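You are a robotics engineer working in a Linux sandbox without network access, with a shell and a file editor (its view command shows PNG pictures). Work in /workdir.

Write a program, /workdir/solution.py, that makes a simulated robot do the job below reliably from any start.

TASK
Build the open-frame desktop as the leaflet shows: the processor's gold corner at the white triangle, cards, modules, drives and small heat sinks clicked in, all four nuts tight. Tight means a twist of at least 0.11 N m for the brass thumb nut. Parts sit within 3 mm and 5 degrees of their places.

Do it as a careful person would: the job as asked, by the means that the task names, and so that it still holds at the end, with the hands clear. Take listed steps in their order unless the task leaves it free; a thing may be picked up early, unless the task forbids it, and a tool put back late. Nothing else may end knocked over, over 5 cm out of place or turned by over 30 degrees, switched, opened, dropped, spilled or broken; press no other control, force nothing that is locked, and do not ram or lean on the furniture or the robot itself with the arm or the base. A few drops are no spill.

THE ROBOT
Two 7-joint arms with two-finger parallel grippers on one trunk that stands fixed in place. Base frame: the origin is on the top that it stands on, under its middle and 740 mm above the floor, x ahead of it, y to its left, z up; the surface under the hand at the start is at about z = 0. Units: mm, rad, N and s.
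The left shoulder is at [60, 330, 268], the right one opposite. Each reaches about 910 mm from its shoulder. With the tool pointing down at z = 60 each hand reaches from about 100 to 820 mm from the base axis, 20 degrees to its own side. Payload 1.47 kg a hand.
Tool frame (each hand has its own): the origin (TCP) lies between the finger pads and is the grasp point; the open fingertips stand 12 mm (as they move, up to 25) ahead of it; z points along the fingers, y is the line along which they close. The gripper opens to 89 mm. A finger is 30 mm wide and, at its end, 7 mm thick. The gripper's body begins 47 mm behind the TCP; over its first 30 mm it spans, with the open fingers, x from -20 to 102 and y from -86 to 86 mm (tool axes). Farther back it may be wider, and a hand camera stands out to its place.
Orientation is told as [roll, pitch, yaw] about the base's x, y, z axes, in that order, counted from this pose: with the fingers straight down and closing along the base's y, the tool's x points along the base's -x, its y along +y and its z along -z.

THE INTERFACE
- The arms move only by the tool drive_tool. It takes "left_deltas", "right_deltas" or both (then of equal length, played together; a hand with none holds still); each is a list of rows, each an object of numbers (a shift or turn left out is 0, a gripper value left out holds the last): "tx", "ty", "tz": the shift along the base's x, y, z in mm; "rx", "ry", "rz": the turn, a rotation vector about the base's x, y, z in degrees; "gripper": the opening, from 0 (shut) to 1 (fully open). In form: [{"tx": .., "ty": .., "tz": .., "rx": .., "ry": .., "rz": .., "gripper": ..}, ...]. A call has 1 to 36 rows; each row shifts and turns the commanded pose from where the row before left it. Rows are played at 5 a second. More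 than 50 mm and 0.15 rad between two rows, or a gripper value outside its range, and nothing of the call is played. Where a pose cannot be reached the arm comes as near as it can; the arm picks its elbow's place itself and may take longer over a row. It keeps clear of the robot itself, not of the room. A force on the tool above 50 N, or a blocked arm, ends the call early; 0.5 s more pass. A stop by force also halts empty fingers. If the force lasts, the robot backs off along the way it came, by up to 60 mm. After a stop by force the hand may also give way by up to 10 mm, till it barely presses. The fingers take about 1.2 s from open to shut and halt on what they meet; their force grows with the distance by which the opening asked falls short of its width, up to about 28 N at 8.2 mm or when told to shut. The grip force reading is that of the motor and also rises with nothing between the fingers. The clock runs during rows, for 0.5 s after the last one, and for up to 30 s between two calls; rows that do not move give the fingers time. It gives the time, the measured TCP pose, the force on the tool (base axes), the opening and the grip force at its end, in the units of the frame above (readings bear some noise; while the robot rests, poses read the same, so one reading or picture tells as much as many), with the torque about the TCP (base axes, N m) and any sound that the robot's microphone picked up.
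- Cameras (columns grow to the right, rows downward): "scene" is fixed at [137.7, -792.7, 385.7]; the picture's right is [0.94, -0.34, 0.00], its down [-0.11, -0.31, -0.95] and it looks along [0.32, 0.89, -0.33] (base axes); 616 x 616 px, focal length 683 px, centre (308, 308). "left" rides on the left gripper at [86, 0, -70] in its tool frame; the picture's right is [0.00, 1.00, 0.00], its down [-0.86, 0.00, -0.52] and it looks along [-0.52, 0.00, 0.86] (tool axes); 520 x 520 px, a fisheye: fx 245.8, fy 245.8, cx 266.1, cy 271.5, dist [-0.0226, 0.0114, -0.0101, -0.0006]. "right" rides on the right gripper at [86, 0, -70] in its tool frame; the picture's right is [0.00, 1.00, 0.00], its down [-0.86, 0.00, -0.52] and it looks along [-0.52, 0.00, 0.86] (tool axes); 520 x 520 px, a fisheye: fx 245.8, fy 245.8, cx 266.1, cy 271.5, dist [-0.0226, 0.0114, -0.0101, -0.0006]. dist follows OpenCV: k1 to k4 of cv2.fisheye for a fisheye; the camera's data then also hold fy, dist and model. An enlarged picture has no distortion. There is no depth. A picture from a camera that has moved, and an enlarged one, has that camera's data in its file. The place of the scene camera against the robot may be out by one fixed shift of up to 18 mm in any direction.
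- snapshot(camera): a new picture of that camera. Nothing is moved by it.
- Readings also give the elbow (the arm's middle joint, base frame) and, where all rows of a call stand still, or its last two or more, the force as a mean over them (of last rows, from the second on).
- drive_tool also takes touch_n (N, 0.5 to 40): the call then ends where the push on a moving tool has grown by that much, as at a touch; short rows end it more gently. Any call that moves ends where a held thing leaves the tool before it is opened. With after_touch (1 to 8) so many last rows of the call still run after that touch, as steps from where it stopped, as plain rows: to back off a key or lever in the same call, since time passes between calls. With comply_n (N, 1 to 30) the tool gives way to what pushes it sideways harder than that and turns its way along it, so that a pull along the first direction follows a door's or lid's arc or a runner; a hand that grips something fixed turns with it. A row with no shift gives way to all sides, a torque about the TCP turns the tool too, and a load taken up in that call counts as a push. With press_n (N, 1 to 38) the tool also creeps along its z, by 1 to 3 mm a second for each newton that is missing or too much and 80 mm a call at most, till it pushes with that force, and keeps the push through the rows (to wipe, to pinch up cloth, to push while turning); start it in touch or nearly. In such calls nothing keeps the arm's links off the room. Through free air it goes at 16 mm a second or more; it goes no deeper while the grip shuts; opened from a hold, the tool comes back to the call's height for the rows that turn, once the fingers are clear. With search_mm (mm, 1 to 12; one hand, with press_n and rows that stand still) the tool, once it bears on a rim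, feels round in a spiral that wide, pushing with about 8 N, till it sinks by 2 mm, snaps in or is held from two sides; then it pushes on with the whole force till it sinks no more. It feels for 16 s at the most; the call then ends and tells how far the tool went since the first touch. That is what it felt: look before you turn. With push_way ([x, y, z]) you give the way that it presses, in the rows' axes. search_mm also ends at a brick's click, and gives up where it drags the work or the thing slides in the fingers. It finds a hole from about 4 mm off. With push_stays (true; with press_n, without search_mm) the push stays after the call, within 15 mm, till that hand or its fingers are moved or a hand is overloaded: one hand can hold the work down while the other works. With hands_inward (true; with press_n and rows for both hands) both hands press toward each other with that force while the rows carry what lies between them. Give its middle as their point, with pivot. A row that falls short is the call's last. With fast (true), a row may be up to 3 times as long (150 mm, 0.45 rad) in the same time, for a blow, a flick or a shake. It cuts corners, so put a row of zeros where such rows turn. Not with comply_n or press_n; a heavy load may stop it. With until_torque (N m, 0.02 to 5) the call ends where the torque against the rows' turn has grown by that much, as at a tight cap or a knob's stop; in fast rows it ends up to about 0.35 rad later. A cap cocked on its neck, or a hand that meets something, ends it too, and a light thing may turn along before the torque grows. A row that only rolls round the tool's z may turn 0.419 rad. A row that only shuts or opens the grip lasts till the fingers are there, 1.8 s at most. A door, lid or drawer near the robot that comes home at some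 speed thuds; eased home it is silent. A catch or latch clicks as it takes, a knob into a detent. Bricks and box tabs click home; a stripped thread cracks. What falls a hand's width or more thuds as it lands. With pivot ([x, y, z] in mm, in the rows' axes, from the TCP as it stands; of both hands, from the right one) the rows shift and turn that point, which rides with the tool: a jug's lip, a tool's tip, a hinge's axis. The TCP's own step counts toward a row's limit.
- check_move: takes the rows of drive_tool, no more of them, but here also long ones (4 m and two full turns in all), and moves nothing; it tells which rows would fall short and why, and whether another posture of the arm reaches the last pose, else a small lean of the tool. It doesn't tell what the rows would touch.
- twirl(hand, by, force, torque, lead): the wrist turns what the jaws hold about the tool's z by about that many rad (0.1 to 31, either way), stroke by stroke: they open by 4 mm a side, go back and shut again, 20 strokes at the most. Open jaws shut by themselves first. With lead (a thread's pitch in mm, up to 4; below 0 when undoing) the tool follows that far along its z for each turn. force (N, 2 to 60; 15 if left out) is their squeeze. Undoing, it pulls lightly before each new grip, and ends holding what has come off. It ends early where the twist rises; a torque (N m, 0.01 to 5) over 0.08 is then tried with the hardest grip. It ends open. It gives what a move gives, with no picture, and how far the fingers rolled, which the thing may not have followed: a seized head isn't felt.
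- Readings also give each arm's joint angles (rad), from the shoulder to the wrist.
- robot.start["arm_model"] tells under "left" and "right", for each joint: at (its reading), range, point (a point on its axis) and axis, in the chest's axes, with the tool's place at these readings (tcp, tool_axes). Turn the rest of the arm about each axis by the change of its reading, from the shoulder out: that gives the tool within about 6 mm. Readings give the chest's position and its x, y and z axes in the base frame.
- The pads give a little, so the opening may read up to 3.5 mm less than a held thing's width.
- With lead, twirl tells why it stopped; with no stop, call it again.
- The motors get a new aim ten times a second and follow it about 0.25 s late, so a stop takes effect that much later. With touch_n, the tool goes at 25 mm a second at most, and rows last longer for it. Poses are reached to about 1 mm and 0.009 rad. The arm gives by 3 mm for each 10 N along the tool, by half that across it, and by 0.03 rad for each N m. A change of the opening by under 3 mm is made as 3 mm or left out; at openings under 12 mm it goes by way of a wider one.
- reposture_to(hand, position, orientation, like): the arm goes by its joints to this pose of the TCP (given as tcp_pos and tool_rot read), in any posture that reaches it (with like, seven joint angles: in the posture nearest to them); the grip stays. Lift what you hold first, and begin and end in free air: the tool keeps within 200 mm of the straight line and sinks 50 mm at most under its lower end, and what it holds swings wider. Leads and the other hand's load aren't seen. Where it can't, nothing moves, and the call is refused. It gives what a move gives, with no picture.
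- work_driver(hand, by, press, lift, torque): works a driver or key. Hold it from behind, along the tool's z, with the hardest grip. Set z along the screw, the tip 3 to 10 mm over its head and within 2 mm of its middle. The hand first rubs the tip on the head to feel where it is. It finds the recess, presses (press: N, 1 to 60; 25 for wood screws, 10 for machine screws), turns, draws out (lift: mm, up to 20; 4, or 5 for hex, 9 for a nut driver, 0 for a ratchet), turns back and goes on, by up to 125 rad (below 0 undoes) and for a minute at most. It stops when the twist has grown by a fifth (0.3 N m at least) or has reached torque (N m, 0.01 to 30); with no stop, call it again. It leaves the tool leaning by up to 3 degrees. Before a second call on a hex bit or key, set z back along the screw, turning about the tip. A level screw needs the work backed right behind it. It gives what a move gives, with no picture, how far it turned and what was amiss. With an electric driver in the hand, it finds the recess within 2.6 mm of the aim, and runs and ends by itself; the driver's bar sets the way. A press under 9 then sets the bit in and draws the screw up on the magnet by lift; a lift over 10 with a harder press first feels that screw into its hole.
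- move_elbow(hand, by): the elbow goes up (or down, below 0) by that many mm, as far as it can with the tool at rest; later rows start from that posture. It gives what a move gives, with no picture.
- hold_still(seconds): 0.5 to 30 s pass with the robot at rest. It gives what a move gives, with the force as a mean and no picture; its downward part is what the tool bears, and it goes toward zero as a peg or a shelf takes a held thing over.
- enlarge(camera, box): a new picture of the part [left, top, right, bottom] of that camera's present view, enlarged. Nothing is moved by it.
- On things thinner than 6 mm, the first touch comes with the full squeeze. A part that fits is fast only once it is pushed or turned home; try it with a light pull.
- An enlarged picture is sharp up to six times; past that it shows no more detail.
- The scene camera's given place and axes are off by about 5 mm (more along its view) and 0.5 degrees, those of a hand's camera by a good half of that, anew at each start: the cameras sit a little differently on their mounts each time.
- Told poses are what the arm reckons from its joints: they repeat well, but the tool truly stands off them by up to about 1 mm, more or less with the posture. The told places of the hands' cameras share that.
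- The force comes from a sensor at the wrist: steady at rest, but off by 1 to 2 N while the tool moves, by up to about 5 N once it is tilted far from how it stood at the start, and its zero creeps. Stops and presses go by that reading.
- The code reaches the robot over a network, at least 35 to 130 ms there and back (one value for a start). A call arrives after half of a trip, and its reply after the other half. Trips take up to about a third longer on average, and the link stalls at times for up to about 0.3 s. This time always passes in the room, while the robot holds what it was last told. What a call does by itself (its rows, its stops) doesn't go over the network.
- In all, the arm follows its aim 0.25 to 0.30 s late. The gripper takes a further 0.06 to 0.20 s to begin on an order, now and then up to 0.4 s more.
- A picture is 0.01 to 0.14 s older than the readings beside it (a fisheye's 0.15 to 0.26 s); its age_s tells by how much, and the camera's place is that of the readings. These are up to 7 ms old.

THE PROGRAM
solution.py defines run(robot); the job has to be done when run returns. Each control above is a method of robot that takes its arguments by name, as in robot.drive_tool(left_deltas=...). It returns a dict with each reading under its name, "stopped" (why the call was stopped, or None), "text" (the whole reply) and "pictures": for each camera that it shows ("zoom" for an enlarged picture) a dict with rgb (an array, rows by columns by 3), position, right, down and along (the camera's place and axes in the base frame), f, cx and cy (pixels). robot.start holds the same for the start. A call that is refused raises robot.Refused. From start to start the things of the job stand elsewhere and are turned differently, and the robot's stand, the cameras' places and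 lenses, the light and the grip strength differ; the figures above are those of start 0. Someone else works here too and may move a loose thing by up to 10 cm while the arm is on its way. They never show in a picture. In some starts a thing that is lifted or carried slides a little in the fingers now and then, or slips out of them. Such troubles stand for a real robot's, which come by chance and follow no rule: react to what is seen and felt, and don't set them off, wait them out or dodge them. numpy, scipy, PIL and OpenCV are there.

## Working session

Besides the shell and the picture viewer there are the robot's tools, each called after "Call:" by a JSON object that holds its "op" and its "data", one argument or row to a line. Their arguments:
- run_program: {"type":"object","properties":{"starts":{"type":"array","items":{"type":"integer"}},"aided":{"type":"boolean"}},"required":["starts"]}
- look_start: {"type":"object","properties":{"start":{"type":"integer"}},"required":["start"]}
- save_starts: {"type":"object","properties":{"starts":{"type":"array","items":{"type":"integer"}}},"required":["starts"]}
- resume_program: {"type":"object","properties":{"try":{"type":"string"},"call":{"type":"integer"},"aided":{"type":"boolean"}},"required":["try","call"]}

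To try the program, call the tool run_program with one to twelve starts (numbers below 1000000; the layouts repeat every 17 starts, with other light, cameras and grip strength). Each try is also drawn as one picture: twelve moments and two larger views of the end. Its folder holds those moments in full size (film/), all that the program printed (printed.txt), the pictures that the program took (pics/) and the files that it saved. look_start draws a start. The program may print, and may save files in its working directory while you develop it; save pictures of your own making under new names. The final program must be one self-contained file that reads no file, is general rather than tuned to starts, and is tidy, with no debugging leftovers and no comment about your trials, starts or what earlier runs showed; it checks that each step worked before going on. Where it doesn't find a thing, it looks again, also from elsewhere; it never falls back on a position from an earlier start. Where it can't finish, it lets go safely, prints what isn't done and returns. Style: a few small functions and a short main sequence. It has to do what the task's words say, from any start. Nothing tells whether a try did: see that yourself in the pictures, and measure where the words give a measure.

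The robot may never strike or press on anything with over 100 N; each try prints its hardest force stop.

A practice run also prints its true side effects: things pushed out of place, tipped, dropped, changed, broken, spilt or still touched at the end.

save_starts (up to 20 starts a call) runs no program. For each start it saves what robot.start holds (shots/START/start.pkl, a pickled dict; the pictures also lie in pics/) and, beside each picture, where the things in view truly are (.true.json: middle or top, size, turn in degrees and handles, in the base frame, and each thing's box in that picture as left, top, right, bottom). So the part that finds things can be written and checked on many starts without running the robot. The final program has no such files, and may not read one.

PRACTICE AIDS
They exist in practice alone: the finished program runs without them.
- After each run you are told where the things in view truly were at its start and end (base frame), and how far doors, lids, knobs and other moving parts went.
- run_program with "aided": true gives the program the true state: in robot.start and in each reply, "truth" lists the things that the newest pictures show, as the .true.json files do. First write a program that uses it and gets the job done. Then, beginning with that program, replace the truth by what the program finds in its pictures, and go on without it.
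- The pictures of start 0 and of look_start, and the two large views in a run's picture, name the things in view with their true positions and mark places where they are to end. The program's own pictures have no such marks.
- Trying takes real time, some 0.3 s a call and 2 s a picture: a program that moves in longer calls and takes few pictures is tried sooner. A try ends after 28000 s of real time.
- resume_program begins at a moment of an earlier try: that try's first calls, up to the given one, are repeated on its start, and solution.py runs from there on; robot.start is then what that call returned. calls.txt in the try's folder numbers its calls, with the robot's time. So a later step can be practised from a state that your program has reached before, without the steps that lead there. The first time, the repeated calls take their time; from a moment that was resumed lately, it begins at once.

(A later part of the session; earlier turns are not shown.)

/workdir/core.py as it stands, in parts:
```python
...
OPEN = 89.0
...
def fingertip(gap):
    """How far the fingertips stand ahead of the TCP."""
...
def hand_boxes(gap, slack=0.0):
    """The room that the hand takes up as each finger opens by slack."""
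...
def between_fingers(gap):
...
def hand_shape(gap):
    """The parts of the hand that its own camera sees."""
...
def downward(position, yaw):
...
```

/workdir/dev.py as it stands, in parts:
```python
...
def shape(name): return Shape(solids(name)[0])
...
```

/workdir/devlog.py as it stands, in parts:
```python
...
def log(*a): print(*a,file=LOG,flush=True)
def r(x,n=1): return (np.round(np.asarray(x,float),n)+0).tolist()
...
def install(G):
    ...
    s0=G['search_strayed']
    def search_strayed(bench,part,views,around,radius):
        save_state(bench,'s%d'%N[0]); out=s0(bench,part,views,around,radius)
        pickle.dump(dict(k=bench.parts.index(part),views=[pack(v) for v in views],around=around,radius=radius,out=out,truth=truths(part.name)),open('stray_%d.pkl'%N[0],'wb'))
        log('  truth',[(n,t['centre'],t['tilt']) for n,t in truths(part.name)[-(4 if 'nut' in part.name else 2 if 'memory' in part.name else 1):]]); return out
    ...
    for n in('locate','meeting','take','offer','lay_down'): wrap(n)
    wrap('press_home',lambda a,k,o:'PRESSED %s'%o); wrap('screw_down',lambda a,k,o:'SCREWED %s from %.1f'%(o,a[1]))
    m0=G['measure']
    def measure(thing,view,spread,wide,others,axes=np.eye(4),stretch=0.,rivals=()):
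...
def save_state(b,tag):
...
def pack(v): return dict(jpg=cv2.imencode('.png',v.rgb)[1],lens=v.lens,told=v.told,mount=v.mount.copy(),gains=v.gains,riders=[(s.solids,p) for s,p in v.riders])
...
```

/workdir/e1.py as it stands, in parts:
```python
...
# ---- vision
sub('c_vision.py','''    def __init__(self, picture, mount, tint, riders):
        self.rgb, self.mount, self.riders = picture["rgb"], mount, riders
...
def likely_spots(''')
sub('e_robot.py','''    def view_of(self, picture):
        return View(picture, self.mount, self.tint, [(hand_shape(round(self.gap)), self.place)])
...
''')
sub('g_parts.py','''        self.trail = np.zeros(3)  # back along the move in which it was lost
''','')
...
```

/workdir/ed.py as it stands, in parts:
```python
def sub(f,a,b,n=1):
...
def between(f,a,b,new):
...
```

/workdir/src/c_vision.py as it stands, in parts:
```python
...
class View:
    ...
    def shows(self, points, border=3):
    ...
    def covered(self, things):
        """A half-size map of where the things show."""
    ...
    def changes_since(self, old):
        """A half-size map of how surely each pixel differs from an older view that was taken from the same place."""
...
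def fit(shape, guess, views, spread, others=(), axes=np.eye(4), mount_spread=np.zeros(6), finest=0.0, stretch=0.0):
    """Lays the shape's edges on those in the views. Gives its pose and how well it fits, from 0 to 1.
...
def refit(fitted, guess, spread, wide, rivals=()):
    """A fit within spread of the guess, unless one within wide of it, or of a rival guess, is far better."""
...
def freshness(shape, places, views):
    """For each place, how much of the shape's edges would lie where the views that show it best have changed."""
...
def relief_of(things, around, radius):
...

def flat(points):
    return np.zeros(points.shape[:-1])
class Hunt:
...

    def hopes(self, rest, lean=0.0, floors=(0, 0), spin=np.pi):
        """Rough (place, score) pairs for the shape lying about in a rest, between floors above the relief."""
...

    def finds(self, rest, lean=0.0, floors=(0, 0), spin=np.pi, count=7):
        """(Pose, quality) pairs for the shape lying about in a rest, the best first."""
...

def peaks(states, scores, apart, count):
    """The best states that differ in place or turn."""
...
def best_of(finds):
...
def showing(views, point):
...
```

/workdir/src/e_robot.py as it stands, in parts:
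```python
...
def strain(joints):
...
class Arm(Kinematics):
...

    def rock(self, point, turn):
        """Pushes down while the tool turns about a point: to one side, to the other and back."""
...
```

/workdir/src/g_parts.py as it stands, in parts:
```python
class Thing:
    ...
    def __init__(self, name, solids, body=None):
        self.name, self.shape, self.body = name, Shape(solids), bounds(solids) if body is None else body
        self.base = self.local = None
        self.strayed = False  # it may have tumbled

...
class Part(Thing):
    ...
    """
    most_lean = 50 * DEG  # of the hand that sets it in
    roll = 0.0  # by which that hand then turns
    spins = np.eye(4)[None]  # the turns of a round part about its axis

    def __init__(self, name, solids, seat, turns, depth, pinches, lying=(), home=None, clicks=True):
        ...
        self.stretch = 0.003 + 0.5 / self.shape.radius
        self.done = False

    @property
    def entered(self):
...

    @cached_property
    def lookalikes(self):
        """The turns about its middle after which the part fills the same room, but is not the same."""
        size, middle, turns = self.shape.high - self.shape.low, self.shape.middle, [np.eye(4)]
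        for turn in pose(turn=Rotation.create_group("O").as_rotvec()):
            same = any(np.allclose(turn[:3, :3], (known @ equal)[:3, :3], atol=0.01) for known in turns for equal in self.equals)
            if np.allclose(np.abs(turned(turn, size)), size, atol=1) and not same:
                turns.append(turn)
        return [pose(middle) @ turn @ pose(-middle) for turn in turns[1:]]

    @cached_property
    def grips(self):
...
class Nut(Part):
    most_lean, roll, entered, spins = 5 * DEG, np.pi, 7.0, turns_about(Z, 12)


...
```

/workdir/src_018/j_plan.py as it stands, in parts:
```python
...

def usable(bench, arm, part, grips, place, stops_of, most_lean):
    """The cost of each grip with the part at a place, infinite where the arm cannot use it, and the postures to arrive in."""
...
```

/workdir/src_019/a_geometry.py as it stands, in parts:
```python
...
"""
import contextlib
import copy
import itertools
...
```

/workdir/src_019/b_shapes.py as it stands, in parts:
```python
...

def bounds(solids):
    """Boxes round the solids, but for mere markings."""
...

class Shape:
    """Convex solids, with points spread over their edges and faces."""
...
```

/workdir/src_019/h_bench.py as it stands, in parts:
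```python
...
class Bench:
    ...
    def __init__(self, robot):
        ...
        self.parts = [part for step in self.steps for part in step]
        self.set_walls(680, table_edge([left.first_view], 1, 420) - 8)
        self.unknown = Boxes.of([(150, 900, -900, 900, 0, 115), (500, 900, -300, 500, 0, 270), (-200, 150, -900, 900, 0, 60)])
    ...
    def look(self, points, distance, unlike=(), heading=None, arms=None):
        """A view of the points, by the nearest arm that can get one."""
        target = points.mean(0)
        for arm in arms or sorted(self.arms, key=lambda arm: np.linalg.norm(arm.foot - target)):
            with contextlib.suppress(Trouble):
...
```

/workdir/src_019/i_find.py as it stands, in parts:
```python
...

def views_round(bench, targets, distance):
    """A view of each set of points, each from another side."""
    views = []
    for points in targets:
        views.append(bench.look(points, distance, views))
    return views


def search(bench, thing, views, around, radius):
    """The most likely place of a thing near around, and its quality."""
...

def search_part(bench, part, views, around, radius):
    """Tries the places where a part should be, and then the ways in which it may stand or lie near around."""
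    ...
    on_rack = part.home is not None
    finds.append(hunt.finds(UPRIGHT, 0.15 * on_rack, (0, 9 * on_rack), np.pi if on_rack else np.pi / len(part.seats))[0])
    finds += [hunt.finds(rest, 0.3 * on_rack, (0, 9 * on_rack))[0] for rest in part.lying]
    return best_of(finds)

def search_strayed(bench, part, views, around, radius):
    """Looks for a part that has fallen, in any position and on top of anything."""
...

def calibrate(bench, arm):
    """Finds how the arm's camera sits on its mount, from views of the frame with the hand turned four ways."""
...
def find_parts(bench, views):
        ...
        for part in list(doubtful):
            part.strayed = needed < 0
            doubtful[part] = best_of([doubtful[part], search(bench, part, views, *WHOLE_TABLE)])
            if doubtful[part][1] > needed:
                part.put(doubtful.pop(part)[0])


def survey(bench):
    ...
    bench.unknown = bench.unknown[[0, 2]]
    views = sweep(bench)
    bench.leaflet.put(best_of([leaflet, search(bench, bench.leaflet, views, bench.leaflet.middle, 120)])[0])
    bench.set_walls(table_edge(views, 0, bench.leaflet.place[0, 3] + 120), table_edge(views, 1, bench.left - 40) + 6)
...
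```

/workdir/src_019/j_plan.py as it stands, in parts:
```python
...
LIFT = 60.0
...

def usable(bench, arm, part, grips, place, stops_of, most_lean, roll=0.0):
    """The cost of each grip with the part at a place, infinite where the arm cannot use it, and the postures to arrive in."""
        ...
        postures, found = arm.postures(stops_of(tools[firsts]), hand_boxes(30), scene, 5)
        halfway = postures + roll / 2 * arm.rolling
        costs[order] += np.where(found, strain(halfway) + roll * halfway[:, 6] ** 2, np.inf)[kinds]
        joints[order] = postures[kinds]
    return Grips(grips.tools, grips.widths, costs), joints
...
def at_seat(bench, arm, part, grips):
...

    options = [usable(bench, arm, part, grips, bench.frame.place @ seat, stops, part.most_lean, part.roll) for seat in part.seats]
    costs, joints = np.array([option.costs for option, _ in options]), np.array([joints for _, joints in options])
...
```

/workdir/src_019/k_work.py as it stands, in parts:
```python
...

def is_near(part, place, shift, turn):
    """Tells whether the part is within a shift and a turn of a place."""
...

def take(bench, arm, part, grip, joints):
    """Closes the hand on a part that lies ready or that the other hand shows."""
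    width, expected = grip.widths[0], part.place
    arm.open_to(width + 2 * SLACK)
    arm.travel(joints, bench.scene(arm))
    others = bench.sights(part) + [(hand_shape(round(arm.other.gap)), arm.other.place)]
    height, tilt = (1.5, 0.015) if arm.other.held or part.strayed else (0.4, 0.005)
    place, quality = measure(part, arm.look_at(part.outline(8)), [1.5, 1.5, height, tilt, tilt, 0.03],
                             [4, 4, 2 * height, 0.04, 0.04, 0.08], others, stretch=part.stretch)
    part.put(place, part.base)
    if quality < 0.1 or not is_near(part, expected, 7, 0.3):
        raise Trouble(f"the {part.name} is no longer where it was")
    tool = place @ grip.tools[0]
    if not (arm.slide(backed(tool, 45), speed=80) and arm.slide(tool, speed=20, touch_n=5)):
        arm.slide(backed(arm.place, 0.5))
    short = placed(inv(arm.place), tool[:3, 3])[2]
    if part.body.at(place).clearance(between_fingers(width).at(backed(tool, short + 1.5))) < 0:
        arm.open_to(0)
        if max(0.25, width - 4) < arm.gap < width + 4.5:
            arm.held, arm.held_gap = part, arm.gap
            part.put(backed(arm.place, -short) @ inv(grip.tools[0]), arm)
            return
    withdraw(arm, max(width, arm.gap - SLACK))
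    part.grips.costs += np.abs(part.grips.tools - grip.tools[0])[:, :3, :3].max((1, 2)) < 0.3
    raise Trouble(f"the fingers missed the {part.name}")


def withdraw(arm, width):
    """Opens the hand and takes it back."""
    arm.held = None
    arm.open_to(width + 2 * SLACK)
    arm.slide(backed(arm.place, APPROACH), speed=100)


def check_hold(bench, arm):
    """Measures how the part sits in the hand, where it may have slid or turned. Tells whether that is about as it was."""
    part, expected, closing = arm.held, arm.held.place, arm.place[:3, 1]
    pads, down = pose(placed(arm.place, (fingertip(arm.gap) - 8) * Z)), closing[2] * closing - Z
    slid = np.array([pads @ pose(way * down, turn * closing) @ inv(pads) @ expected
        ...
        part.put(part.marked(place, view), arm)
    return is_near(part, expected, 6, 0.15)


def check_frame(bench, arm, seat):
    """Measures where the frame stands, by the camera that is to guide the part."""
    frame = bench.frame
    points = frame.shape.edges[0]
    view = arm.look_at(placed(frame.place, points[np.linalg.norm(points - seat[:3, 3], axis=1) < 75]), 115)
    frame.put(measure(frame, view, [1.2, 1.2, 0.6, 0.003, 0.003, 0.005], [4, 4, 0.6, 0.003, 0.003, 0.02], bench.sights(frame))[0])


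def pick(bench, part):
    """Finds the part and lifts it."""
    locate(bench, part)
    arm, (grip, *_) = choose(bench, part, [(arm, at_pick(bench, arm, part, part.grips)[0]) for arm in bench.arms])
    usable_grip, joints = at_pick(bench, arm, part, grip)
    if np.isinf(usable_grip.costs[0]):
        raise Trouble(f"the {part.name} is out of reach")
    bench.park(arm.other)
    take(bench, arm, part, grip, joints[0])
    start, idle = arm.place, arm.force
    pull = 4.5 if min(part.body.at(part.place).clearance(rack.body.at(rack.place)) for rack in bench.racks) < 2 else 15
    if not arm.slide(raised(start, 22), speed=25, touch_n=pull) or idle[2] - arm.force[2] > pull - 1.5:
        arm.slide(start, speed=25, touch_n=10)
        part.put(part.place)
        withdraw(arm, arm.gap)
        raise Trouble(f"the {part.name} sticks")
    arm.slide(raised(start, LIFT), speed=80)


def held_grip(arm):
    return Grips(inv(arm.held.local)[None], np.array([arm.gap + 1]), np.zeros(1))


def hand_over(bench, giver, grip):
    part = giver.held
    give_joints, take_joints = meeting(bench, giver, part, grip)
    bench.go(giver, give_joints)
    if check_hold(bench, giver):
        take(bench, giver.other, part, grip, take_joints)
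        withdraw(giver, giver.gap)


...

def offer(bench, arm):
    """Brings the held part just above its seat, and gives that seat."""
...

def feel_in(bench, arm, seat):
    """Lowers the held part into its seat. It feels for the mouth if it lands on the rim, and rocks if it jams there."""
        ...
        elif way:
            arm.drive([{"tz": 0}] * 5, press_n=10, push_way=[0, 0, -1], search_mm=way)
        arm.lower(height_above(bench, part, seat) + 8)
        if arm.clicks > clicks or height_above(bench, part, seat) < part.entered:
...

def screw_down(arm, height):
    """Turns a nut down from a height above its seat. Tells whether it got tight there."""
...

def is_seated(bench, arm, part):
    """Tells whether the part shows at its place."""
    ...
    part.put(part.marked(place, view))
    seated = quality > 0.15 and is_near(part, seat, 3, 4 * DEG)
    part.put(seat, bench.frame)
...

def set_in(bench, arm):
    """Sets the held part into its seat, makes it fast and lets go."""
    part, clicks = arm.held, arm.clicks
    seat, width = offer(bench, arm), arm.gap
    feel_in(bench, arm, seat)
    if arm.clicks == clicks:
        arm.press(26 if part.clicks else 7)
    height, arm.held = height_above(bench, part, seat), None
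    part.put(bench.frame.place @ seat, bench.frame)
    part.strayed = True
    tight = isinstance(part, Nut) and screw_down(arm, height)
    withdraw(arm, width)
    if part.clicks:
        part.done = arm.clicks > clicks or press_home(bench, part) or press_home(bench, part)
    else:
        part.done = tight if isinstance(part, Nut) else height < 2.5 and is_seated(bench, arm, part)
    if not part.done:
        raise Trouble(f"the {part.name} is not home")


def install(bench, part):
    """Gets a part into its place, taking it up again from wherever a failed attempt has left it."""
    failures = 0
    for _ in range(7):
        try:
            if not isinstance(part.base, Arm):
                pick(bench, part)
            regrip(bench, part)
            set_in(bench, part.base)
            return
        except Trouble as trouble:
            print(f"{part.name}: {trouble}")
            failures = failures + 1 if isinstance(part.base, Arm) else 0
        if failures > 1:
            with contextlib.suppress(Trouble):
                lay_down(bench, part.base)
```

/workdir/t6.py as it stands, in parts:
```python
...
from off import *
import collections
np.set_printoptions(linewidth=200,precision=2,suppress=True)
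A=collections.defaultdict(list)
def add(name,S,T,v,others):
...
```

```bash
cd /workdir; cat > e2.py <<'E'
from ed import *
between('c_vision.py','    def finds(self, rest,','def peaks(','''    def finds(self, rests, leans=(0,), floors=(0, 0), spin=np.pi):
        """(Pose, quality) pairs for the shape lying about in the rests, the best first."""
        spread = np.array([2.5, 2.5, 0.3 + np.ptp(floors) / 4, *[0.003 + min(max(leans) / 3, 0.12)] * 2, 0.06])
        hopes = [self.hopes(rest, lean, floors, spin) for rest in rests for lean in leans]
        further = sorted((hope for kind in hopes for hope in kind[1:]), key=lambda hope: -hope[1])
        finds = [self.fitted(place, spread) for place, _ in [kind[0] for kind in hopes] + further[:8]]
        for wider in (5, 3, 4, 2):
            finds.append(self.fitted(best_of(finds)[0], spread * [wider, wider, 1, 1, 1, wider ** 0.5]))
        return sorted(finds, key=lambda found: -found[1])


''')
sub('c_vision.py','def hopes(self, rest, lean=0.0, floors=(0, 0), spin=np.pi):','def hopes(self, rest, lean, floors, spin):')
sub('c_vision.py','''def flat(points):''','''def settled(shape, place, relief):
    """The nearest pose in which the shape lies level on one of its sides, on what is under it."""
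    corners = np.vstack([rings.reshape(-1, 3) for rings in massive(shape.solids)])
    sides = ConvexHull(corners).equations
    normals, heights = turned(place, sides[:, :3]), -sides @ np.r_[shape.skin[0].mean(0), 1]
    down = normals[np.argmin(heights + 1e3 * np.maximum(0, 0.95 + normals[:, 2]))]
    place = nudged(place @ pose(shape.middle), np.r_[0, 0, 0, np.cross(Z, down)]) @ pose(-shape.middle)
    feet = placed(place, corners)
    return raised(place, np.median(relief(feet)) - feet[:, 2].min())


def flat(points):''')
between('b_shapes.py','def bounds(solids):','class Shape:','''def massive(solids):
    """The corners of the solids, but for mere markings."""
    return [rings for _, rings in solids if np.ptp(rings, axis=(0, 1)).min() > 0.6]


def bounds(solids):
    return Boxes.of(np.c_[rings.min((0, 1)), rings.max((0, 1))].ravel() for rings in massive(solids))


''')
# ---- parts
sub('g_parts.py','''    most_lean = 50 * DEG  # of the hand that sets it in
    roll = 0.0  # by which that hand then turns
''','')
sub('g_parts.py','''        self.done = False

''','''        self.done, self.first_place, self.mishaps = False, None, collections.Counter()

    def put(self, place, base=None):
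        super().put(place, base)
        if base is None and self.home and self.is_near(self.holder, 4, 0.1):
            super().put(place, self.home[0])

    def is_near(self, place, shift, turn):
        """Tells whether the part is within a shift and a turn of a place."""
        step = step_between(place @ pose(self.shape.middle), self.place @ pose(self.shape.middle))
        return np.linalg.norm(step[:3]) < shift and np.linalg.norm(step[3:]) < turn

    def shun(self, arm, grip):
        """Makes a grip that did not work, those like it and the arm that tried it less welcome."""
        self.grips.costs += np.abs(self.grips.tools - grip.tools[0])[:, :3, :3].max((1, 2)) < 0.3
        self.mishaps[arm] += 1

''')
sub('g_parts.py','''    @cached_property
    def lookalikes(self):''','''    @cached_property
    def rests(self):
        """The different ways up in which the part may come to lie."""
        rests = []
        for rest in TUMBLED:
            if all((turned(self.equals, rest[2, :3]) @ known[2, :3]).max() < 0.99 for known in rests):
                rests.append(rest)
        return rests

    @cached_property
    def lookalikes(self):''')
sub('g_parts.py','''    most_lean, roll, entered, spins = 5 * DEG, np.pi, 7.0, turns_about(Z, 12)
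''','''    entered, spins = 7.5, turns_about(Z, 12)
    pitch, turned = 0.7, 0.0  # of its thread, and how far it has been turned onto its stud
''')
sub('a_geometry.py','import contextlib\n','import collections\nimport contextlib\n')
# ---- bench
sub('h_bench.py','''        self.set_walls(680,''','''        self.first_views = []
        self.set_walls(680,''')
sub('h_bench.py','''        """A view of the points, by the nearest arm that can get one."""''','''        """A view of the points, by the nearest arm that can get one, with an empty hand if possible."""''')
sub('h_bench.py','key=lambda arm: np.linalg.norm(arm.foot - target)','key=lambda arm: (bool(arm.held), np.linalg.norm(arm.foot - target))')
open('/workdir/src/h_bench.py','a').write('''
    def look_again(self, view):
        arm, joints, points = view.station
        self.go(arm, joints)
        if arm.gap < OPEN - 3:
            arm.open_to(OPEN)
        return arm.look_at(points)
''')
# ---- finding
sub('i_find.py','''def views_round(''','''def follow(bench, thing, views):
    """Takes note of where the frame or a rack now stands."""
    def fitted(guess, spread):
        return fit(thing.shape, guess, showing(views, thing.middle), np.array(spread), bench.sights(thing), finest=0.35)

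    thing.put(refit(fitted, thing.place, [1.5, 1.5, 0.2, 0.002, 0.002, 0.008], [20, 20, 0.2, 0.002, 0.002, 0.12])[0])


def resweep(bench, part):
    """The first views of the whole table once more, marked with where the part may have come to."""
    views = []
    for old in bench.first_views:
        with contextlib.suppress(Trouble):
            view = bench.look_again(old)
            explained = view.covered([other.sight for other in bench.parts if other.done])
            view.novelty = np.maximum(view.changes_since(old) * (1 - 0.7 * explained), view.covered([(part.shape, part.first_place)]))
            views.append(view)
    if not views:
        raise Trouble("the cameras cannot get over the table")
    for thing in (bench.frame, *bench.racks):
        follow(bench, thing, views)
    return views


def views_round(''')
between('i_find.py','def search(bench, thing','def search_part(','''def search(bench, thing, views, around, radius, marked=()):
    """The most likely place of a thing near around, and its quality."""
    if isinstance(thing, Rack):
        known, middle = bench.sights(thing, *bench.parts) + [bench.walls], thing.stock.middle
        return best_of(fit(thing.stocked, place @ pose(middle, turn * Z) @ pose(-middle), showing(views, placed(place, middle)),
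                           np.array([3, 3, 0.3, 0.003, 0.003, 0.04]), known, finest=0.35) for turn in (0, np.pi)
                       for place, _ in Hunt(thing.stock, views, around, radius + 60, known).finds([UPRIGHT], floors=(8, 8))[:3])
    if not isinstance(thing, Part):
        known, spin = ([bench.frame.sight], 0.25) if thing is bench.leaflet else ([], np.pi)
        return best_of(Hunt(thing.shape, views, around, radius, known).finds([UPRIGHT], spin=spin)[0] for _ in range(2))
    if thing.strayed:
        return search_strayed(bench, thing, views, around, radius, marked)
    return search_part(bench, thing, views, around, radius)


''')
sub('i_find.py','''hunt.finds(UPRIGHT, 0.15 * on_rack, (0''','''hunt.finds([UPRIGHT], [0.15 * on_rack], (0''')
sub('i_find.py','''hunt.finds(rest, 0.3 * on_rack, (0''','''hunt.finds([rest], [0.3 * on_rack], (0''')
between('i_find.py','def search_strayed(','def calibrate(','''def search_strayed(bench, part, views, around, radius, marked):
    """Looks for a part that has fallen, in any position and on top of anything, where the marked views allow it."""
    def credit(places):
        return np.clip(freshness(part.shape, places, marked) / 0.5, 0.15, 1) if marked else 1

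    def favoured(place, spread):
        place, quality = hunt.fitted(place, spread)
        return place, 1.15 * quality

    under = bench.sights(part)
    relief = relief_of(under, around, radius + 2 * part.shape.radius)
    hunt = Hunt(part.shape, views, around, radius, [bench.walls], under, relief, credit)
    finds = hunt.finds(part.rests, (0.3, 1.6), (-min(part.shape.radius / 3, 20), 6))
    if part.local is not None:
        finds.append(hunt.fitted(part.place, [5, 5, 5, 0.1, 0.1, 0.1]))
    for place, height in [(raised(bench.frame.place @ part.seats[0], 2), 2)] + ([(part.holder, 0.4)] if part.home else []):
        if np.linalg.norm(placed(place, part.shape.middle)[:2] - around[:2]) < 1.5 * radius:
            finds.append(favoured(place, [1, 1, height, 0.02, 0.02, 0.01]))
    best = best_of(finds)[0]
    finds += [hunt.fitted(best @ turn, [2, 2, 2, 0.04, 0.04, 0.04]) for turn in part.lookalikes]
    return best_of(finds + [favoured(settled(part.shape, best_of(finds)[0], relief), [1.5, 1.5, 0.4, 0.015, 0.015, 0.04])])


def locate(bench, thing):
    """Finds a thing from close by: where it was last seen, else anywhere on the table."""
    best = (thing.place, 0.0), []
    for attempt in range(4):
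        with contextlib.suppress(Trouble):
            wide, thing.strayed = [], thing.strayed or attempt > 1
            if thing.strayed:
                wide = resweep(bench, thing) if isinstance(thing, Part) else sweep(bench)
                thing.put(search(bench, thing, wide, *WHOLE_TABLE, wide)[0])
            views = views_round(bench, [thing.outline(14)] * (2 + thing.strayed), max(260, 190 + thing.shape.radius))
            best = max(best, (search(bench, thing, views, thing.middle, 22, wide), views), key=lambda found: found[0][1])
        (place, quality), views = best
        if quality > SURE - 0.025 * attempt:
            thing.put(place)
            return views
    thing.put(place)
    raise Trouble(f"the {thing.name} was not found")


''')
sub('i_find.py','''def views_round(bench, targets, distance):
    """A view of each set of points, each from another side."""
    views = []
    for points in targets:
        views.append(bench.look(points, distance, views))
''','''def views_round(bench, thing, count):
    """Close views of a thing, each from another side."""
    views = []
    for _ in range(count):
        views.append(bench.look(thing.outline(14), max(260, 190 + thing.shape.radius), views))
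''')
sub('i_find.py','views_round(bench, [thing.outline(14)] * (2 + thing.strayed), max(260, 190 + thing.shape.radius))','views_round(bench, thing, 2 + thing.strayed)')
sub('i_find.py','''                part.put(doubtful.pop(part)[0])
''','''                part.first_place = doubtful.pop(part)[0]
                part.put(part.first_place)
''')
sub('i_find.py','''    views = sweep(bench)
    bench.leaflet.put''','''    bench.first_views = sweep(bench)
    views = list(bench.first_views)
    bench.leaflet.put''')
# ---- planning
sub('j_plan.py','stops_of, most_lean, roll=0.0):','stops_of, most_lean):')
sub('j_plan.py','''        halfway = postures + roll / 2 * arm.rolling
        costs[order] += np.where(found, strain(halfway) + roll * halfway[:, 6] ** 2, np.inf)[kinds]
''','''        costs[order] += np.where(found, strain(postures) + part.mishaps[arm] / 2, np.inf)[kinds]
''')
sub('j_plan.py','stops, part.most_lean, part.roll)','stops, 50 * DEG)')
E
python3 e2.py; cat > e3.py <<'E'
from ed import *
between('k_work.py','def is_near(','def withdraw(','''def take(bench, arm, part, grip, joints):
    """Closes the hand on a part that lies ready or that the other hand shows. Gives the force on the empty hand."""
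    width, expected = grip.widths[0], part.place
    arm.open_to(width + 2 * SLACK)
    try:
        arm.travel(joints, bench.scene(arm))
    except Trouble:
        part.shun(arm, grip)
        raise
    others = bench.sights(part) + [(hand_shape(round(arm.other.gap)), arm.other.place)]
    height, tilt = (1.5, 0.015) if arm.other.held or part.strayed else (0.4, 0.005)
    yaw = 0.005 if part.base in bench.racks else 0.03
    place, quality = measure(part, arm.look_at(part.outline(8)), [1.5, 1.5, height, tilt, tilt, yaw],
                             [4, 4, 2 * height, 0.04, 0.04, 3 * yaw], others, stretch=part.stretch)
    part.put(place, part.base)
    if quality < 0.1 or not part.is_near(expected, 7, 0.3):
        raise Trouble(f"the {part.name} is no longer where it was")

    def pinched(short):
        return part.body.at(place).clearance(between_fingers(width).at(backed(tool, short))) < 0

    tool = place @ grip.tools[0]
    near, idle = arm.slide(backed(tool, 45), speed=80), arm.force
    if not (near and arm.slide(tool if pinched(4.5) else backed(tool, -1.2), speed=20, touch_n=5)):
        arm.slide(backed(arm.place, 0.5))
    short = placed(inv(arm.place), tool[:3, 3])[2]
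    if pinched(short + 1.5):
        arm.open_to(0)
        if max(0.25, width - 4) < arm.gap < width + 4.5:
            arm.held, arm.held_gap = part, arm.gap
            part.put(backed(arm.place, -short) @ inv(grip.tools[0]), arm)
            return idle
    part.shun(arm, grip)
    withdraw(arm, max(width, arm.gap - SLACK))
    raise Trouble(f"the fingers missed the {part.name}")


''')
sub('k_work.py','return is_near(part, expected, 6, 0.15)','return part.is_near(expected, 6, 0.15)')
between('k_work.py','def check_frame(','def held_grip(','''def check_frame(bench, arm, seat):
    """Measures where the frame stands, by the camera that is to guide the hand. Tells whether it showed there clearly."""
    frame = bench.frame
    points = frame.shape.edges[0]
    view = arm.look_at(placed(frame.place, points[np.linalg.norm(points - seat[:3, 3], axis=1) < 75]), 115)
    place, quality = measure(frame, view, [1.2, 1.2, 0.6, 0.003, 0.003, 0.005], [4, 4, 0.6, 0.003, 0.003, 0.02], bench.sights(frame))
    frame.put(place)
    return quality > 0.16


def is_in_seat(bench, part):
    return any(part.is_near(raised(bench.frame.place @ seat, 2), 4, 0.3) for seat in part.seats)


def pick(bench, part):
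    """Finds the part and lifts it. Tells whether it did, or else the part holds fast in its seat."""
    locate(bench, part)
    arm, (grip, *_) = choose(bench, part, [(arm, at_pick(bench, arm, part, part.grips)[0]) for arm in bench.arms])
    usable_grip, joints = at_pick(bench, arm, part, grip)
    if np.isinf(usable_grip.costs[0]):
        raise Trouble(f"the {part.name} is out of reach")
    in_seat = is_in_seat(bench, part)
    on_rack = min(part.body.at(part.place).clearance(rack.body.at(rack.place)) for rack in bench.racks) < 2
    pull = 1.7 + part.shape.radius / 60 if on_rack else 4 if in_seat else 12
    bench.park(arm.other)
    idle, start = take(bench, arm, part, grip, joints[0])[2], arm.place
    if arm.slide(raised(start, 22), speed=25, touch_n=pull + 2.5 + max(0, arm.force[2] - idle)) and idle - arm.force[2] < pull:
        arm.slide(raised(start, LIFT), speed=80)
        return True
    arm.slide(start, speed=25, touch_n=10)
    part.put(part.place)
    part.shun(arm, grip)
    withdraw(arm, arm.gap)
    if not in_seat:
        raise Trouble(f"the {part.name} sticks")
    return False


''')
between('k_work.py','def offer(','def feel_in(','''def offer(bench, arm, doubting=True):
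    """Brings the held part just above its seat, and gives that seat."""
    part = arm.held
    costs, (seat,), (joints,) = at_seat(bench, arm, part, held_grip(arm))
    if np.isinf(costs[0]):
        raise Trouble(f"the {part.name} cannot be set in as it is held")
    bench.go(arm, joints)
    for height in (8, 3):
        if not check_hold(bench, arm):
            arm.slide(raised(arm.place, part.depth + HOVER - height_above(bench, part, seat)), speed=50)
            raise Trouble(f"the {part.name} has moved in the fingers")
        if not check_frame(bench, arm, seat) and doubting and height > 3:
            follow(bench, bench.frame, views_round(bench, bench.frame, 2))
            return offer(bench, arm, False)
        arm.slide(raised(bench.frame.place @ seat, part.depth + height) @ inv(part.local), speed=3 * height, touch_n=4)
    return seat


''')
sub('k_work.py','''            arm.drive([{"tz": 0}] * 5, press_n=10, push_way=[0, 0, -1], search_mm=way)
''','''            arm.feel_round(way)
''')
sub('e_robot.py','''    def rock(self''','''    def feel_round(self, radius):
        self.drive([{"tz": 0}] * 5, press_n=10, push_way=[0, 0, -1], search_mm=radius)

    def rock(self''')
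between('k_work.py','def screw_down(','def is_seated(','''def stand_over(bench, part, height, gap, cost_of):
    """Brings the nearest hand that can over the part's seat, fingers down. Gives it, and its pose with their tips at height."""
    tools = part.seats[0] @ downward((height + fingertip(gap)) * Z, np.arange(0, 360, 15) * DEG)
    for arm in sorted(bench.arms, key=lambda arm: np.linalg.norm(arm.place[:3, 3] - part.middle)):
        scene, lowest = bench.scene(arm, part, parked=True), bench.frame.place @ tools
        joints, found = arm.postures([raised(lowest, 40), lowest], hand_boxes(gap), scene, 5)
        costs = np.where(found & (hand_boxes(gap).at(lowest).clearance(scene) > 2), cost_of(arm, tools, joints), np.inf)
        if np.isfinite(costs.min()):
            arm.open_to(gap)
            bench.go(arm, joints[costs.argmin()])
            check_frame(bench, arm, part.seats[0])
            return arm, bench.frame.place @ tools[costs.argmin()]
    raise Trouble(f"no hand gets at the {part.name}")


def press_home(bench, part):
    """Presses on the part with shut fingertips that lie across it. Tells whether it clicked."""
    def cost_of(arm, tools, joints):
        crossing = np.abs(tools[:, 0, 0])
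        return np.where(crossing > 0.6, np.abs(joints - arm.joints).max(1) - 3 * crossing, np.inf)

    arm, lowest = stand_over(bench, part, part.shape.high[2] - 3, 0, cost_of)
    clicks = arm.clicks
    if arm.slide(raised(lowest, 12), speed=40, touch_n=4) and not arm.lower(26):
        arm.slide(raised(lowest, 40), speed=60)
        return False
    arm.press(42)
    arm.slide(raised(lowest, 40), speed=60)
    return arm.clicks > clicks


def screw_down(bench, nut):
    """Turns a nut down its stud, and tells whether it is tight. One that jams early is undone again."""
    def cost_of(arm, tools, joints):
        return strain(joints) + np.abs(joints[:, 6] + np.pi / 2 * arm.rolling[6])

    arm, lowest = stand_over(bench, nut, 3.5, nut.width + 2 * SLACK, cost_of)
    roll, stop = arm.joints[6], ""
    for _ in range(6):
        arm.slide(arm.aim @ pose(turn=(roll - arm.joints[6]) * arm.rolling[6] / 2 * Z))
        if not arm.slide(raised(lowest, max(0.5, 3.5 - nut.turned * nut.pitch / (2 * np.pi))), speed=25, touch_n=5):
            break
        reply = arm.call("twirl", hand=arm.side, by=16, lead=nut.pitch, torque=0.16)
        nut.turned, stop = nut.turned + reply.get("fingers rolled", 0), reply["stopped"] or ""
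        if "torque" in stop or arm.gap < nut.width / 2 or nut.turned > 60:
            break
    if "torque" in stop and nut.turned < 24:
        arm.call("twirl", hand=arm.side, by=-nut.turned - 4, lead=-nut.pitch)
        nut.turned = 0.0
    withdraw(arm, nut.width)
    return "torque" in stop and nut.turned > 0


''')
sub('g_parts.py','''    entered, spins = 7.5, turns_about(Z, 12)
    pitch, turned = 0.7, 0.0  # of its thread, and how far it has been turned onto its stud
''','''    entered, spins, width, pitch = 7.5, turns_about(Z, 12), 17.6, 0.7
    turned = 0.0  # how far it has gone onto its stud
''')
sub('k_work.py','is_near(part, seat, 3, 4 * DEG)','part.is_near(seat, 3, 4 * DEG)')
between('k_work.py','def set_in(',None,'''def set_in(bench, arm):
    """Sets the held part into its seat, makes it fast and lets go. Tells whether it is home."""
    part, clicks = arm.held, arm.clicks
    seat, width = offer(bench, arm), arm.gap
    feel_in(bench, arm, seat)
    if isinstance(part, Nut):
        arm.feel_round(2.5)
        part.turned = 0.0
    elif arm.clicks == clicks:
        arm.press(26 if part.clicks else 7)
    height, part.strayed = height_above(bench, part, seat), True
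    part.put(bench.frame.place @ seat, bench.frame)
    withdraw(arm, width)
    if isinstance(part, Nut):
        return screw_down(bench, part)
    if part.clicks:
        return arm.clicks > clicks or press_home(bench, part) or press_home(bench, part)
    return height < 2.5 and is_seated(bench, arm, part)


def make_fast(bench, part):
    """Finishes a part that has caught in its seat by itself. Tells whether it is home."""
    part.put(part.place, bench.frame)
    if isinstance(part, Nut):
        return screw_down(bench, part)
    return part.clicks and (press_home(bench, part) or height_above(bench, part, part.seats[0]) < 1.5)


def install(bench, part):
    """Gets a part into its place, taking it up again from wherever a failed attempt has left it."""
    failures = 0
    for _ in range(9):
        try:
            if isinstance(part.base, Arm) or pick(bench, part):
                regrip(bench, part)
                part.done = set_in(bench, part.base)
            else:
                part.done = make_fast(bench, part)
            if part.done:
                return
            raise Trouble(f"the {part.name} is not home")
        except Trouble as trouble:
            print(f"{part.name}: {trouble}")
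            failures = failures + 1 if isinstance(part.base, Arm) else 0
        if failures > 1:
            with contextlib.suppress(Trouble):
                lay_down(bench, part.base)
''')
sub('/workdir/devlog.py','''def search_strayed(bench,part,views,around,radius):
        save_state(bench,'s%d'%N[0]); out=s0(bench,part,views,around,radius)
        pickle.dump(dict(k=bench.parts.index(part),views=[pack(v) for v in views],''','''def search_strayed(bench,part,views,around,radius,marked):
        save_state(bench,'s%d'%N[0]); out=s0(bench,part,views,around,radius,marked)
        pickle.dump(dict(k=bench.parts.index(part),first=part.first_place,olds=[[o.station[2] is v.station[2] for o in bench.first_views].index(True) for v in marked],views=[pack(v) for v in views],''')
sub('/workdir/devlog.py',"'SCREWED %s from %.1f'%(o,a[1]))","'SCREWED %s after %.1f'%(o,a[1].turned))")
sub('/workdir/devlog.py',"    m0=G['measure']","""    f1=G['follow']
    def follow(bench,thing,views):
        p=thing.place; f1(bench,thing,views); log('follow',thing.name,r(G['step_between'](p,thing.place)*[1,1,1,57,57,57]))
    G['follow']=follow
    m0=G['measure']""")
E
python3 e3.py; python3 build.py; python3 -c "import core"; python3 -m pyflakes core.py 2>&1 | head; grep -n "is_near(" src/*.py | grep -v "\.is_near"
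```

```text
python3.13: No module named pyflakes
src/g_parts.py:99:    def is_near(self, place, shift, turn):
```

```bash
cd /workdir; cat > e4.py <<'E'
from ed import *
between('i_find.py','def locate(','def calibrate(','''def locate(bench, thing):
    """Finds a thing from close by: where it was last seen, else anywhere on the table, or where that has changed."""
    best = (thing.place, 0.0), []
    for attempt, where in enumerate(("changed", "changed", "anywhere") if thing.strayed else ("there", "there", "anywhere", "changed")):
        with contextlib.suppress(Trouble):
            marked = resweep(bench, thing) if where == "changed" and isinstance(thing, Part) else []
            thing.strayed |= bool(marked)
            if where != "there":
                thing.put(search(bench, thing, marked or sweep(bench), *WHOLE_TABLE, marked)[0])
            views = views_round(bench, thing, 2 + thing.strayed)
            best = max(best, (search(bench, thing, views, thing.middle, 22, marked), views), key=lambda found: found[0][1])
        (place, quality), views = best
        if quality > SURE - 0.025 * attempt:
            thing.put(place)
            thing.first_place = thing.first_place if thing.strayed else place
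            return views
    thing.put(place)
    raise Trouble(f"the {thing.name} was not found")


''')
sub('i_find.py','''            part.strayed = needed < 0
            doubtful[part] = best_of([doubtful[part], search(bench, part, views, *WHOLE_TABLE)])
''','''            found = (search_strayed if needed < 0 else search_part)(bench, part, views, *WHOLE_TABLE)
            doubtful[part] = best_of([doubtful[part], found])
''')
sub('i_find.py','def search_strayed(bench, part, views, around, radius, marked):','def search_strayed(bench, part, views, around, radius, marked=()):')
sub('g_parts.py','self.done, self.first_place, self.mishaps = False, None, collections.Counter()','self.done, self.mishaps = False, collections.Counter()')
sub('g_parts.py','''        self.base = self.local = None
''','''        self.base = self.local = self.first_place = None
''')
sub('/workdir/devlog.py','def search_strayed(bench,part,views,around,radius,marked):','def search_strayed(bench,part,views,around,radius,marked=()):')
E
python3 e4.py; python3 build.py; cat > t15.py <<'E'
from t12 import *
import time,sys
# stored close-ups whose old find was right: does the new search agree?
cases=[]
for run in sorted(glob.glob('runs/019*')):
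    run=run[5:]
    for n in strays(run):
        d=pickle.load(open(f'runs/{run}/stray_{n}.pkl','rb'))
        if d['radius']!=22 or not d['truth']: continue
        c=np.array(d['truth'][-1][1]['centre'])
        if np.linalg.norm(c[:2]-d['around'][:2])<25 and d['truth'][-1][0]>n-12 and d['k'] not in (5,6,7,8): cases.append((run,n,d['k']))
seen=set(); cases=[c for c in cases if (c[0],c[2]) not in seen and not seen.add((c[0],c[2]))]
print(len(cases))
for run,n,k in cases[int(sys.argv[1])::2]:
    b,d=stray(run,n); p=d['part']; t=d['truth'][-1][1]; t0=time.time()
    T,q=search_strayed(b,p,d['views'],d['around'],22)
    f=lambda T:'%s t%.0f'%((placed(T,p.shape.middle)-t['centre']).round(1),np.degrees(np.arccos(T[2,2].clip(-1,1))))
    print(run[-2:],n,p.name[:9],'z%d tilt'%t['centre'][2],t['tilt'],'| old q%.2f'%d['out'][1],f(d['out'][0]),'| new q%.2f'%q,f(T),'%.0fs'%(time.time()-t0),flush=True)
E
export OMP_NUM_THREADS=1 OPENBLAS_NUM_THREADS=1; (timeout 560 python3 t15.py 0 > o1.txt 2>&1 &) ; timeout 560 python3 t15.py 1 > o2.txt 2>&1; sleep 15; cat o1.txt o2.txt
```

```text
36
37 126 processor z20 tilt 0 | old q0.61 [-0.4 -0.  -0.1] t1 | new q0.70 [-0.3 -0.   0.1] t1 16s
37 1506 flash mod z3 tilt 90 | old q0.52 [-0.2 -0.2  0.2] t88 | new q0.57 [-0.4 -0.2  0.1] t89 10s
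37 1890 graphics  z39 tilt 20 | old q0.49 [ 4.7 -2.3 -2.6] t16 | new q0.41 [ 5.6  0.8 -0.7] t24 16s
40 922 power mod z29 tilt 0 | old q0.53 [ 0.5 -0.9  0.7] t0 | new q0.55 [ 0.7 -1.  -0.2] t0 12s
40 1286 graphics  z20 tilt 90 | old q0.53 [-5.   0.8 -0.1] t91 | new q0.53 [-4.9  0.8 -0.2] t91 14s
40 1584 orange di z76 tilt 22 | old q0.66 [ 1.2 -0.5 -1.1] t22 | new q0.63 [ 1.1 -0.6 -1.1] t22 11s
41 433 regulator z12 tilt 101 | old q0.67 [-0.3  0.8 -0.6] t101 | new q0.66 [-0.3  0.8 -0.7] t100 12s
41 1477 teal disk z61 tilt 0 | old q0.62 [ 0.9  1.3 -1.8] t0 | new q0.67 [ 0.9  1.1 -1.4] t0 12s
42 291 chipset h z7 tilt 0 | old q0.53 [-0.8  0.6  0.5] t1 | new q0.62 [-0.8  0.6  0.2] t1 12s
42 2091 power mod z21 tilt 0 | old q0.65 [-0.1  0.5  0. ] t1 | new q0.70 [-0.1  0.5 -0.1] t1 11s
42 2584 network c z13 tilt 92 | old q0.46 [ 1.4  4.6 -0.3] t92 | new q0.46 [ 1.4  4.6 -0.3] t92 15s
42 3036 purple di z63 tilt 4 | old q0.59 [-0.6 -0.3 -1.3] t4 | new q0.57 [-0.6 -0.3 -1.3] t4 11s
43 1816 network c z11 tilt 96 | old q0.72 [-6.   1.   0.8] t96 | new q0.71 [-6.   1.   0.8] t96 15s
45 230 regulator z31 tilt 99 | old q0.56 [1.1 0.3 0.5] t98 | new q0.55 [1.  0.3 0.5] t98 13s
45 427 cooler fa z8 tilt 0 | old q0.57 [-0.7 -0.6 -1.1] t0 | new q0.66 [-0.7 -0.6 -0.8] t0 10s
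45 1544 teal disk z9 tilt 92 | old q0.46 [-1.2  0.1 -1.7] t90 | new q0.47 [-1.2  0.1 -1.7] t90 10s
50 1119 power mod z7 tilt 90 | old q0.68 [ 0.5  0.5 -1.7] t88 | new q0.78 [ 0.5  0.2 -0.9] t89 12s
50 1717 teal disk z69 tilt 0 | old q0.52 [ 1.   0.3 -1.7] t0 | new q0.57 [ 0.9  0.4 -2.1] t0 11s
36
37 360 chipset h z7 tilt 0 | old q0.54 [-0.3 -0.8  0.4] t0 | new q0.62 [-0.3 -0.8  0.2] t0 12s
37 1789 network c z37 tilt 90 | old q0.55 [ 5.  -0.1  0.2] t90 | new q0.56 [ 5.  -0.   0.1] t90 15s
37 2067 orange di z68 tilt 5 | old q0.59 [-0.5 -0.1 -0.6] t5 | new q0.55 [-0.6 -0.  -0.7] t5 11s
40 998 flash mod z39 tilt 24 | old q0.51 [ 1.  -0.8 -0.3] t23 | new q0.51 [ 1.  -0.8 -0.3] t23 10s
40 1481 network c z58 tilt 94 | old q0.44 [ 0.3  5.1 -1. ] t94 | new q0.45 [ 0.3  5.1 -1. ] t94 17s
41 170 processor z28 tilt 0 | old q0.61 [-1.   0.3 -0.9] t2 | new q0.69 [-1.   0.2 -1.1] t0 16s
41 525 processor z13 tilt 0 | old q0.78 [-0.2  1.3  0.2] t0 | new q0.89 [-0.2  1.3  0.1] t0 19s
41 1547 purple di z20 tilt 89 | old q0.44 [ 0.6  1.6 -0.3] t89 | new q0.42 [ 0.6  1.6 -0.3] t89 11s
42 1484 memory st z44 tilt 10 | old q0.42 [-0.9 -1.  -0.2] t9 | new q0.31 [-1.9 -3.  -3.8] t2 11s
42 2377 coin cell z23 tilt 90 | old q0.68 [-1.  -1.1 -0.6] t90 | new q0.68 [-1.1 -1.1 -0.7] t91 5s
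42 2800 graphics  z33 tilt 90 | old q0.63 [ 4.   1.  -0.7] t90 | new q0.61 [ 4.   1.  -0.7] t90 16s
43 278 regulator z11 tilt 180 | old q0.58 [-0.1 -0.4 -0.1] t178 | new q0.64 [-0.  -0.5 -0. ] t179 11s
43 2063 purple di z26 tilt 112 | old q0.45 [-0.5  0.1 -1.6] t112 | new q0.45 [-0.4  0.1 -1.5] t112 11s
45 325 processor z24 tilt 17 | old q0.48 [  0.7 -20.6  -8.9] t98 | new q0.72 [-0.6 -0.5  0.6] t18 18s
45 1029 power mod z29 tilt 0 | old q0.52 [-1.4  0.5  0.4] t1 | new q0.60 [-1.4  0.5 -0.5] t1 11s
50 248 regulator z8 tilt 90 | old q0.72 [ 0.2 -1.3 -0.2] t90 | new q0.83 [ 0.2 -1.3 -0.1] t90 11s
50 1520 graphics  z45 tilt 56 | old q0.43 [ 5.5  0.7 -0.8] t56 | new q0.42 [ 5.4  0.7 -0.8] t56 16s
50 1789 purple di z37 tilt 88 | old q0.50 [-0.4 -0.6 -1.5] t87 | new q0.50 [-0.4 -0.6 -1.6] t87 11s
```

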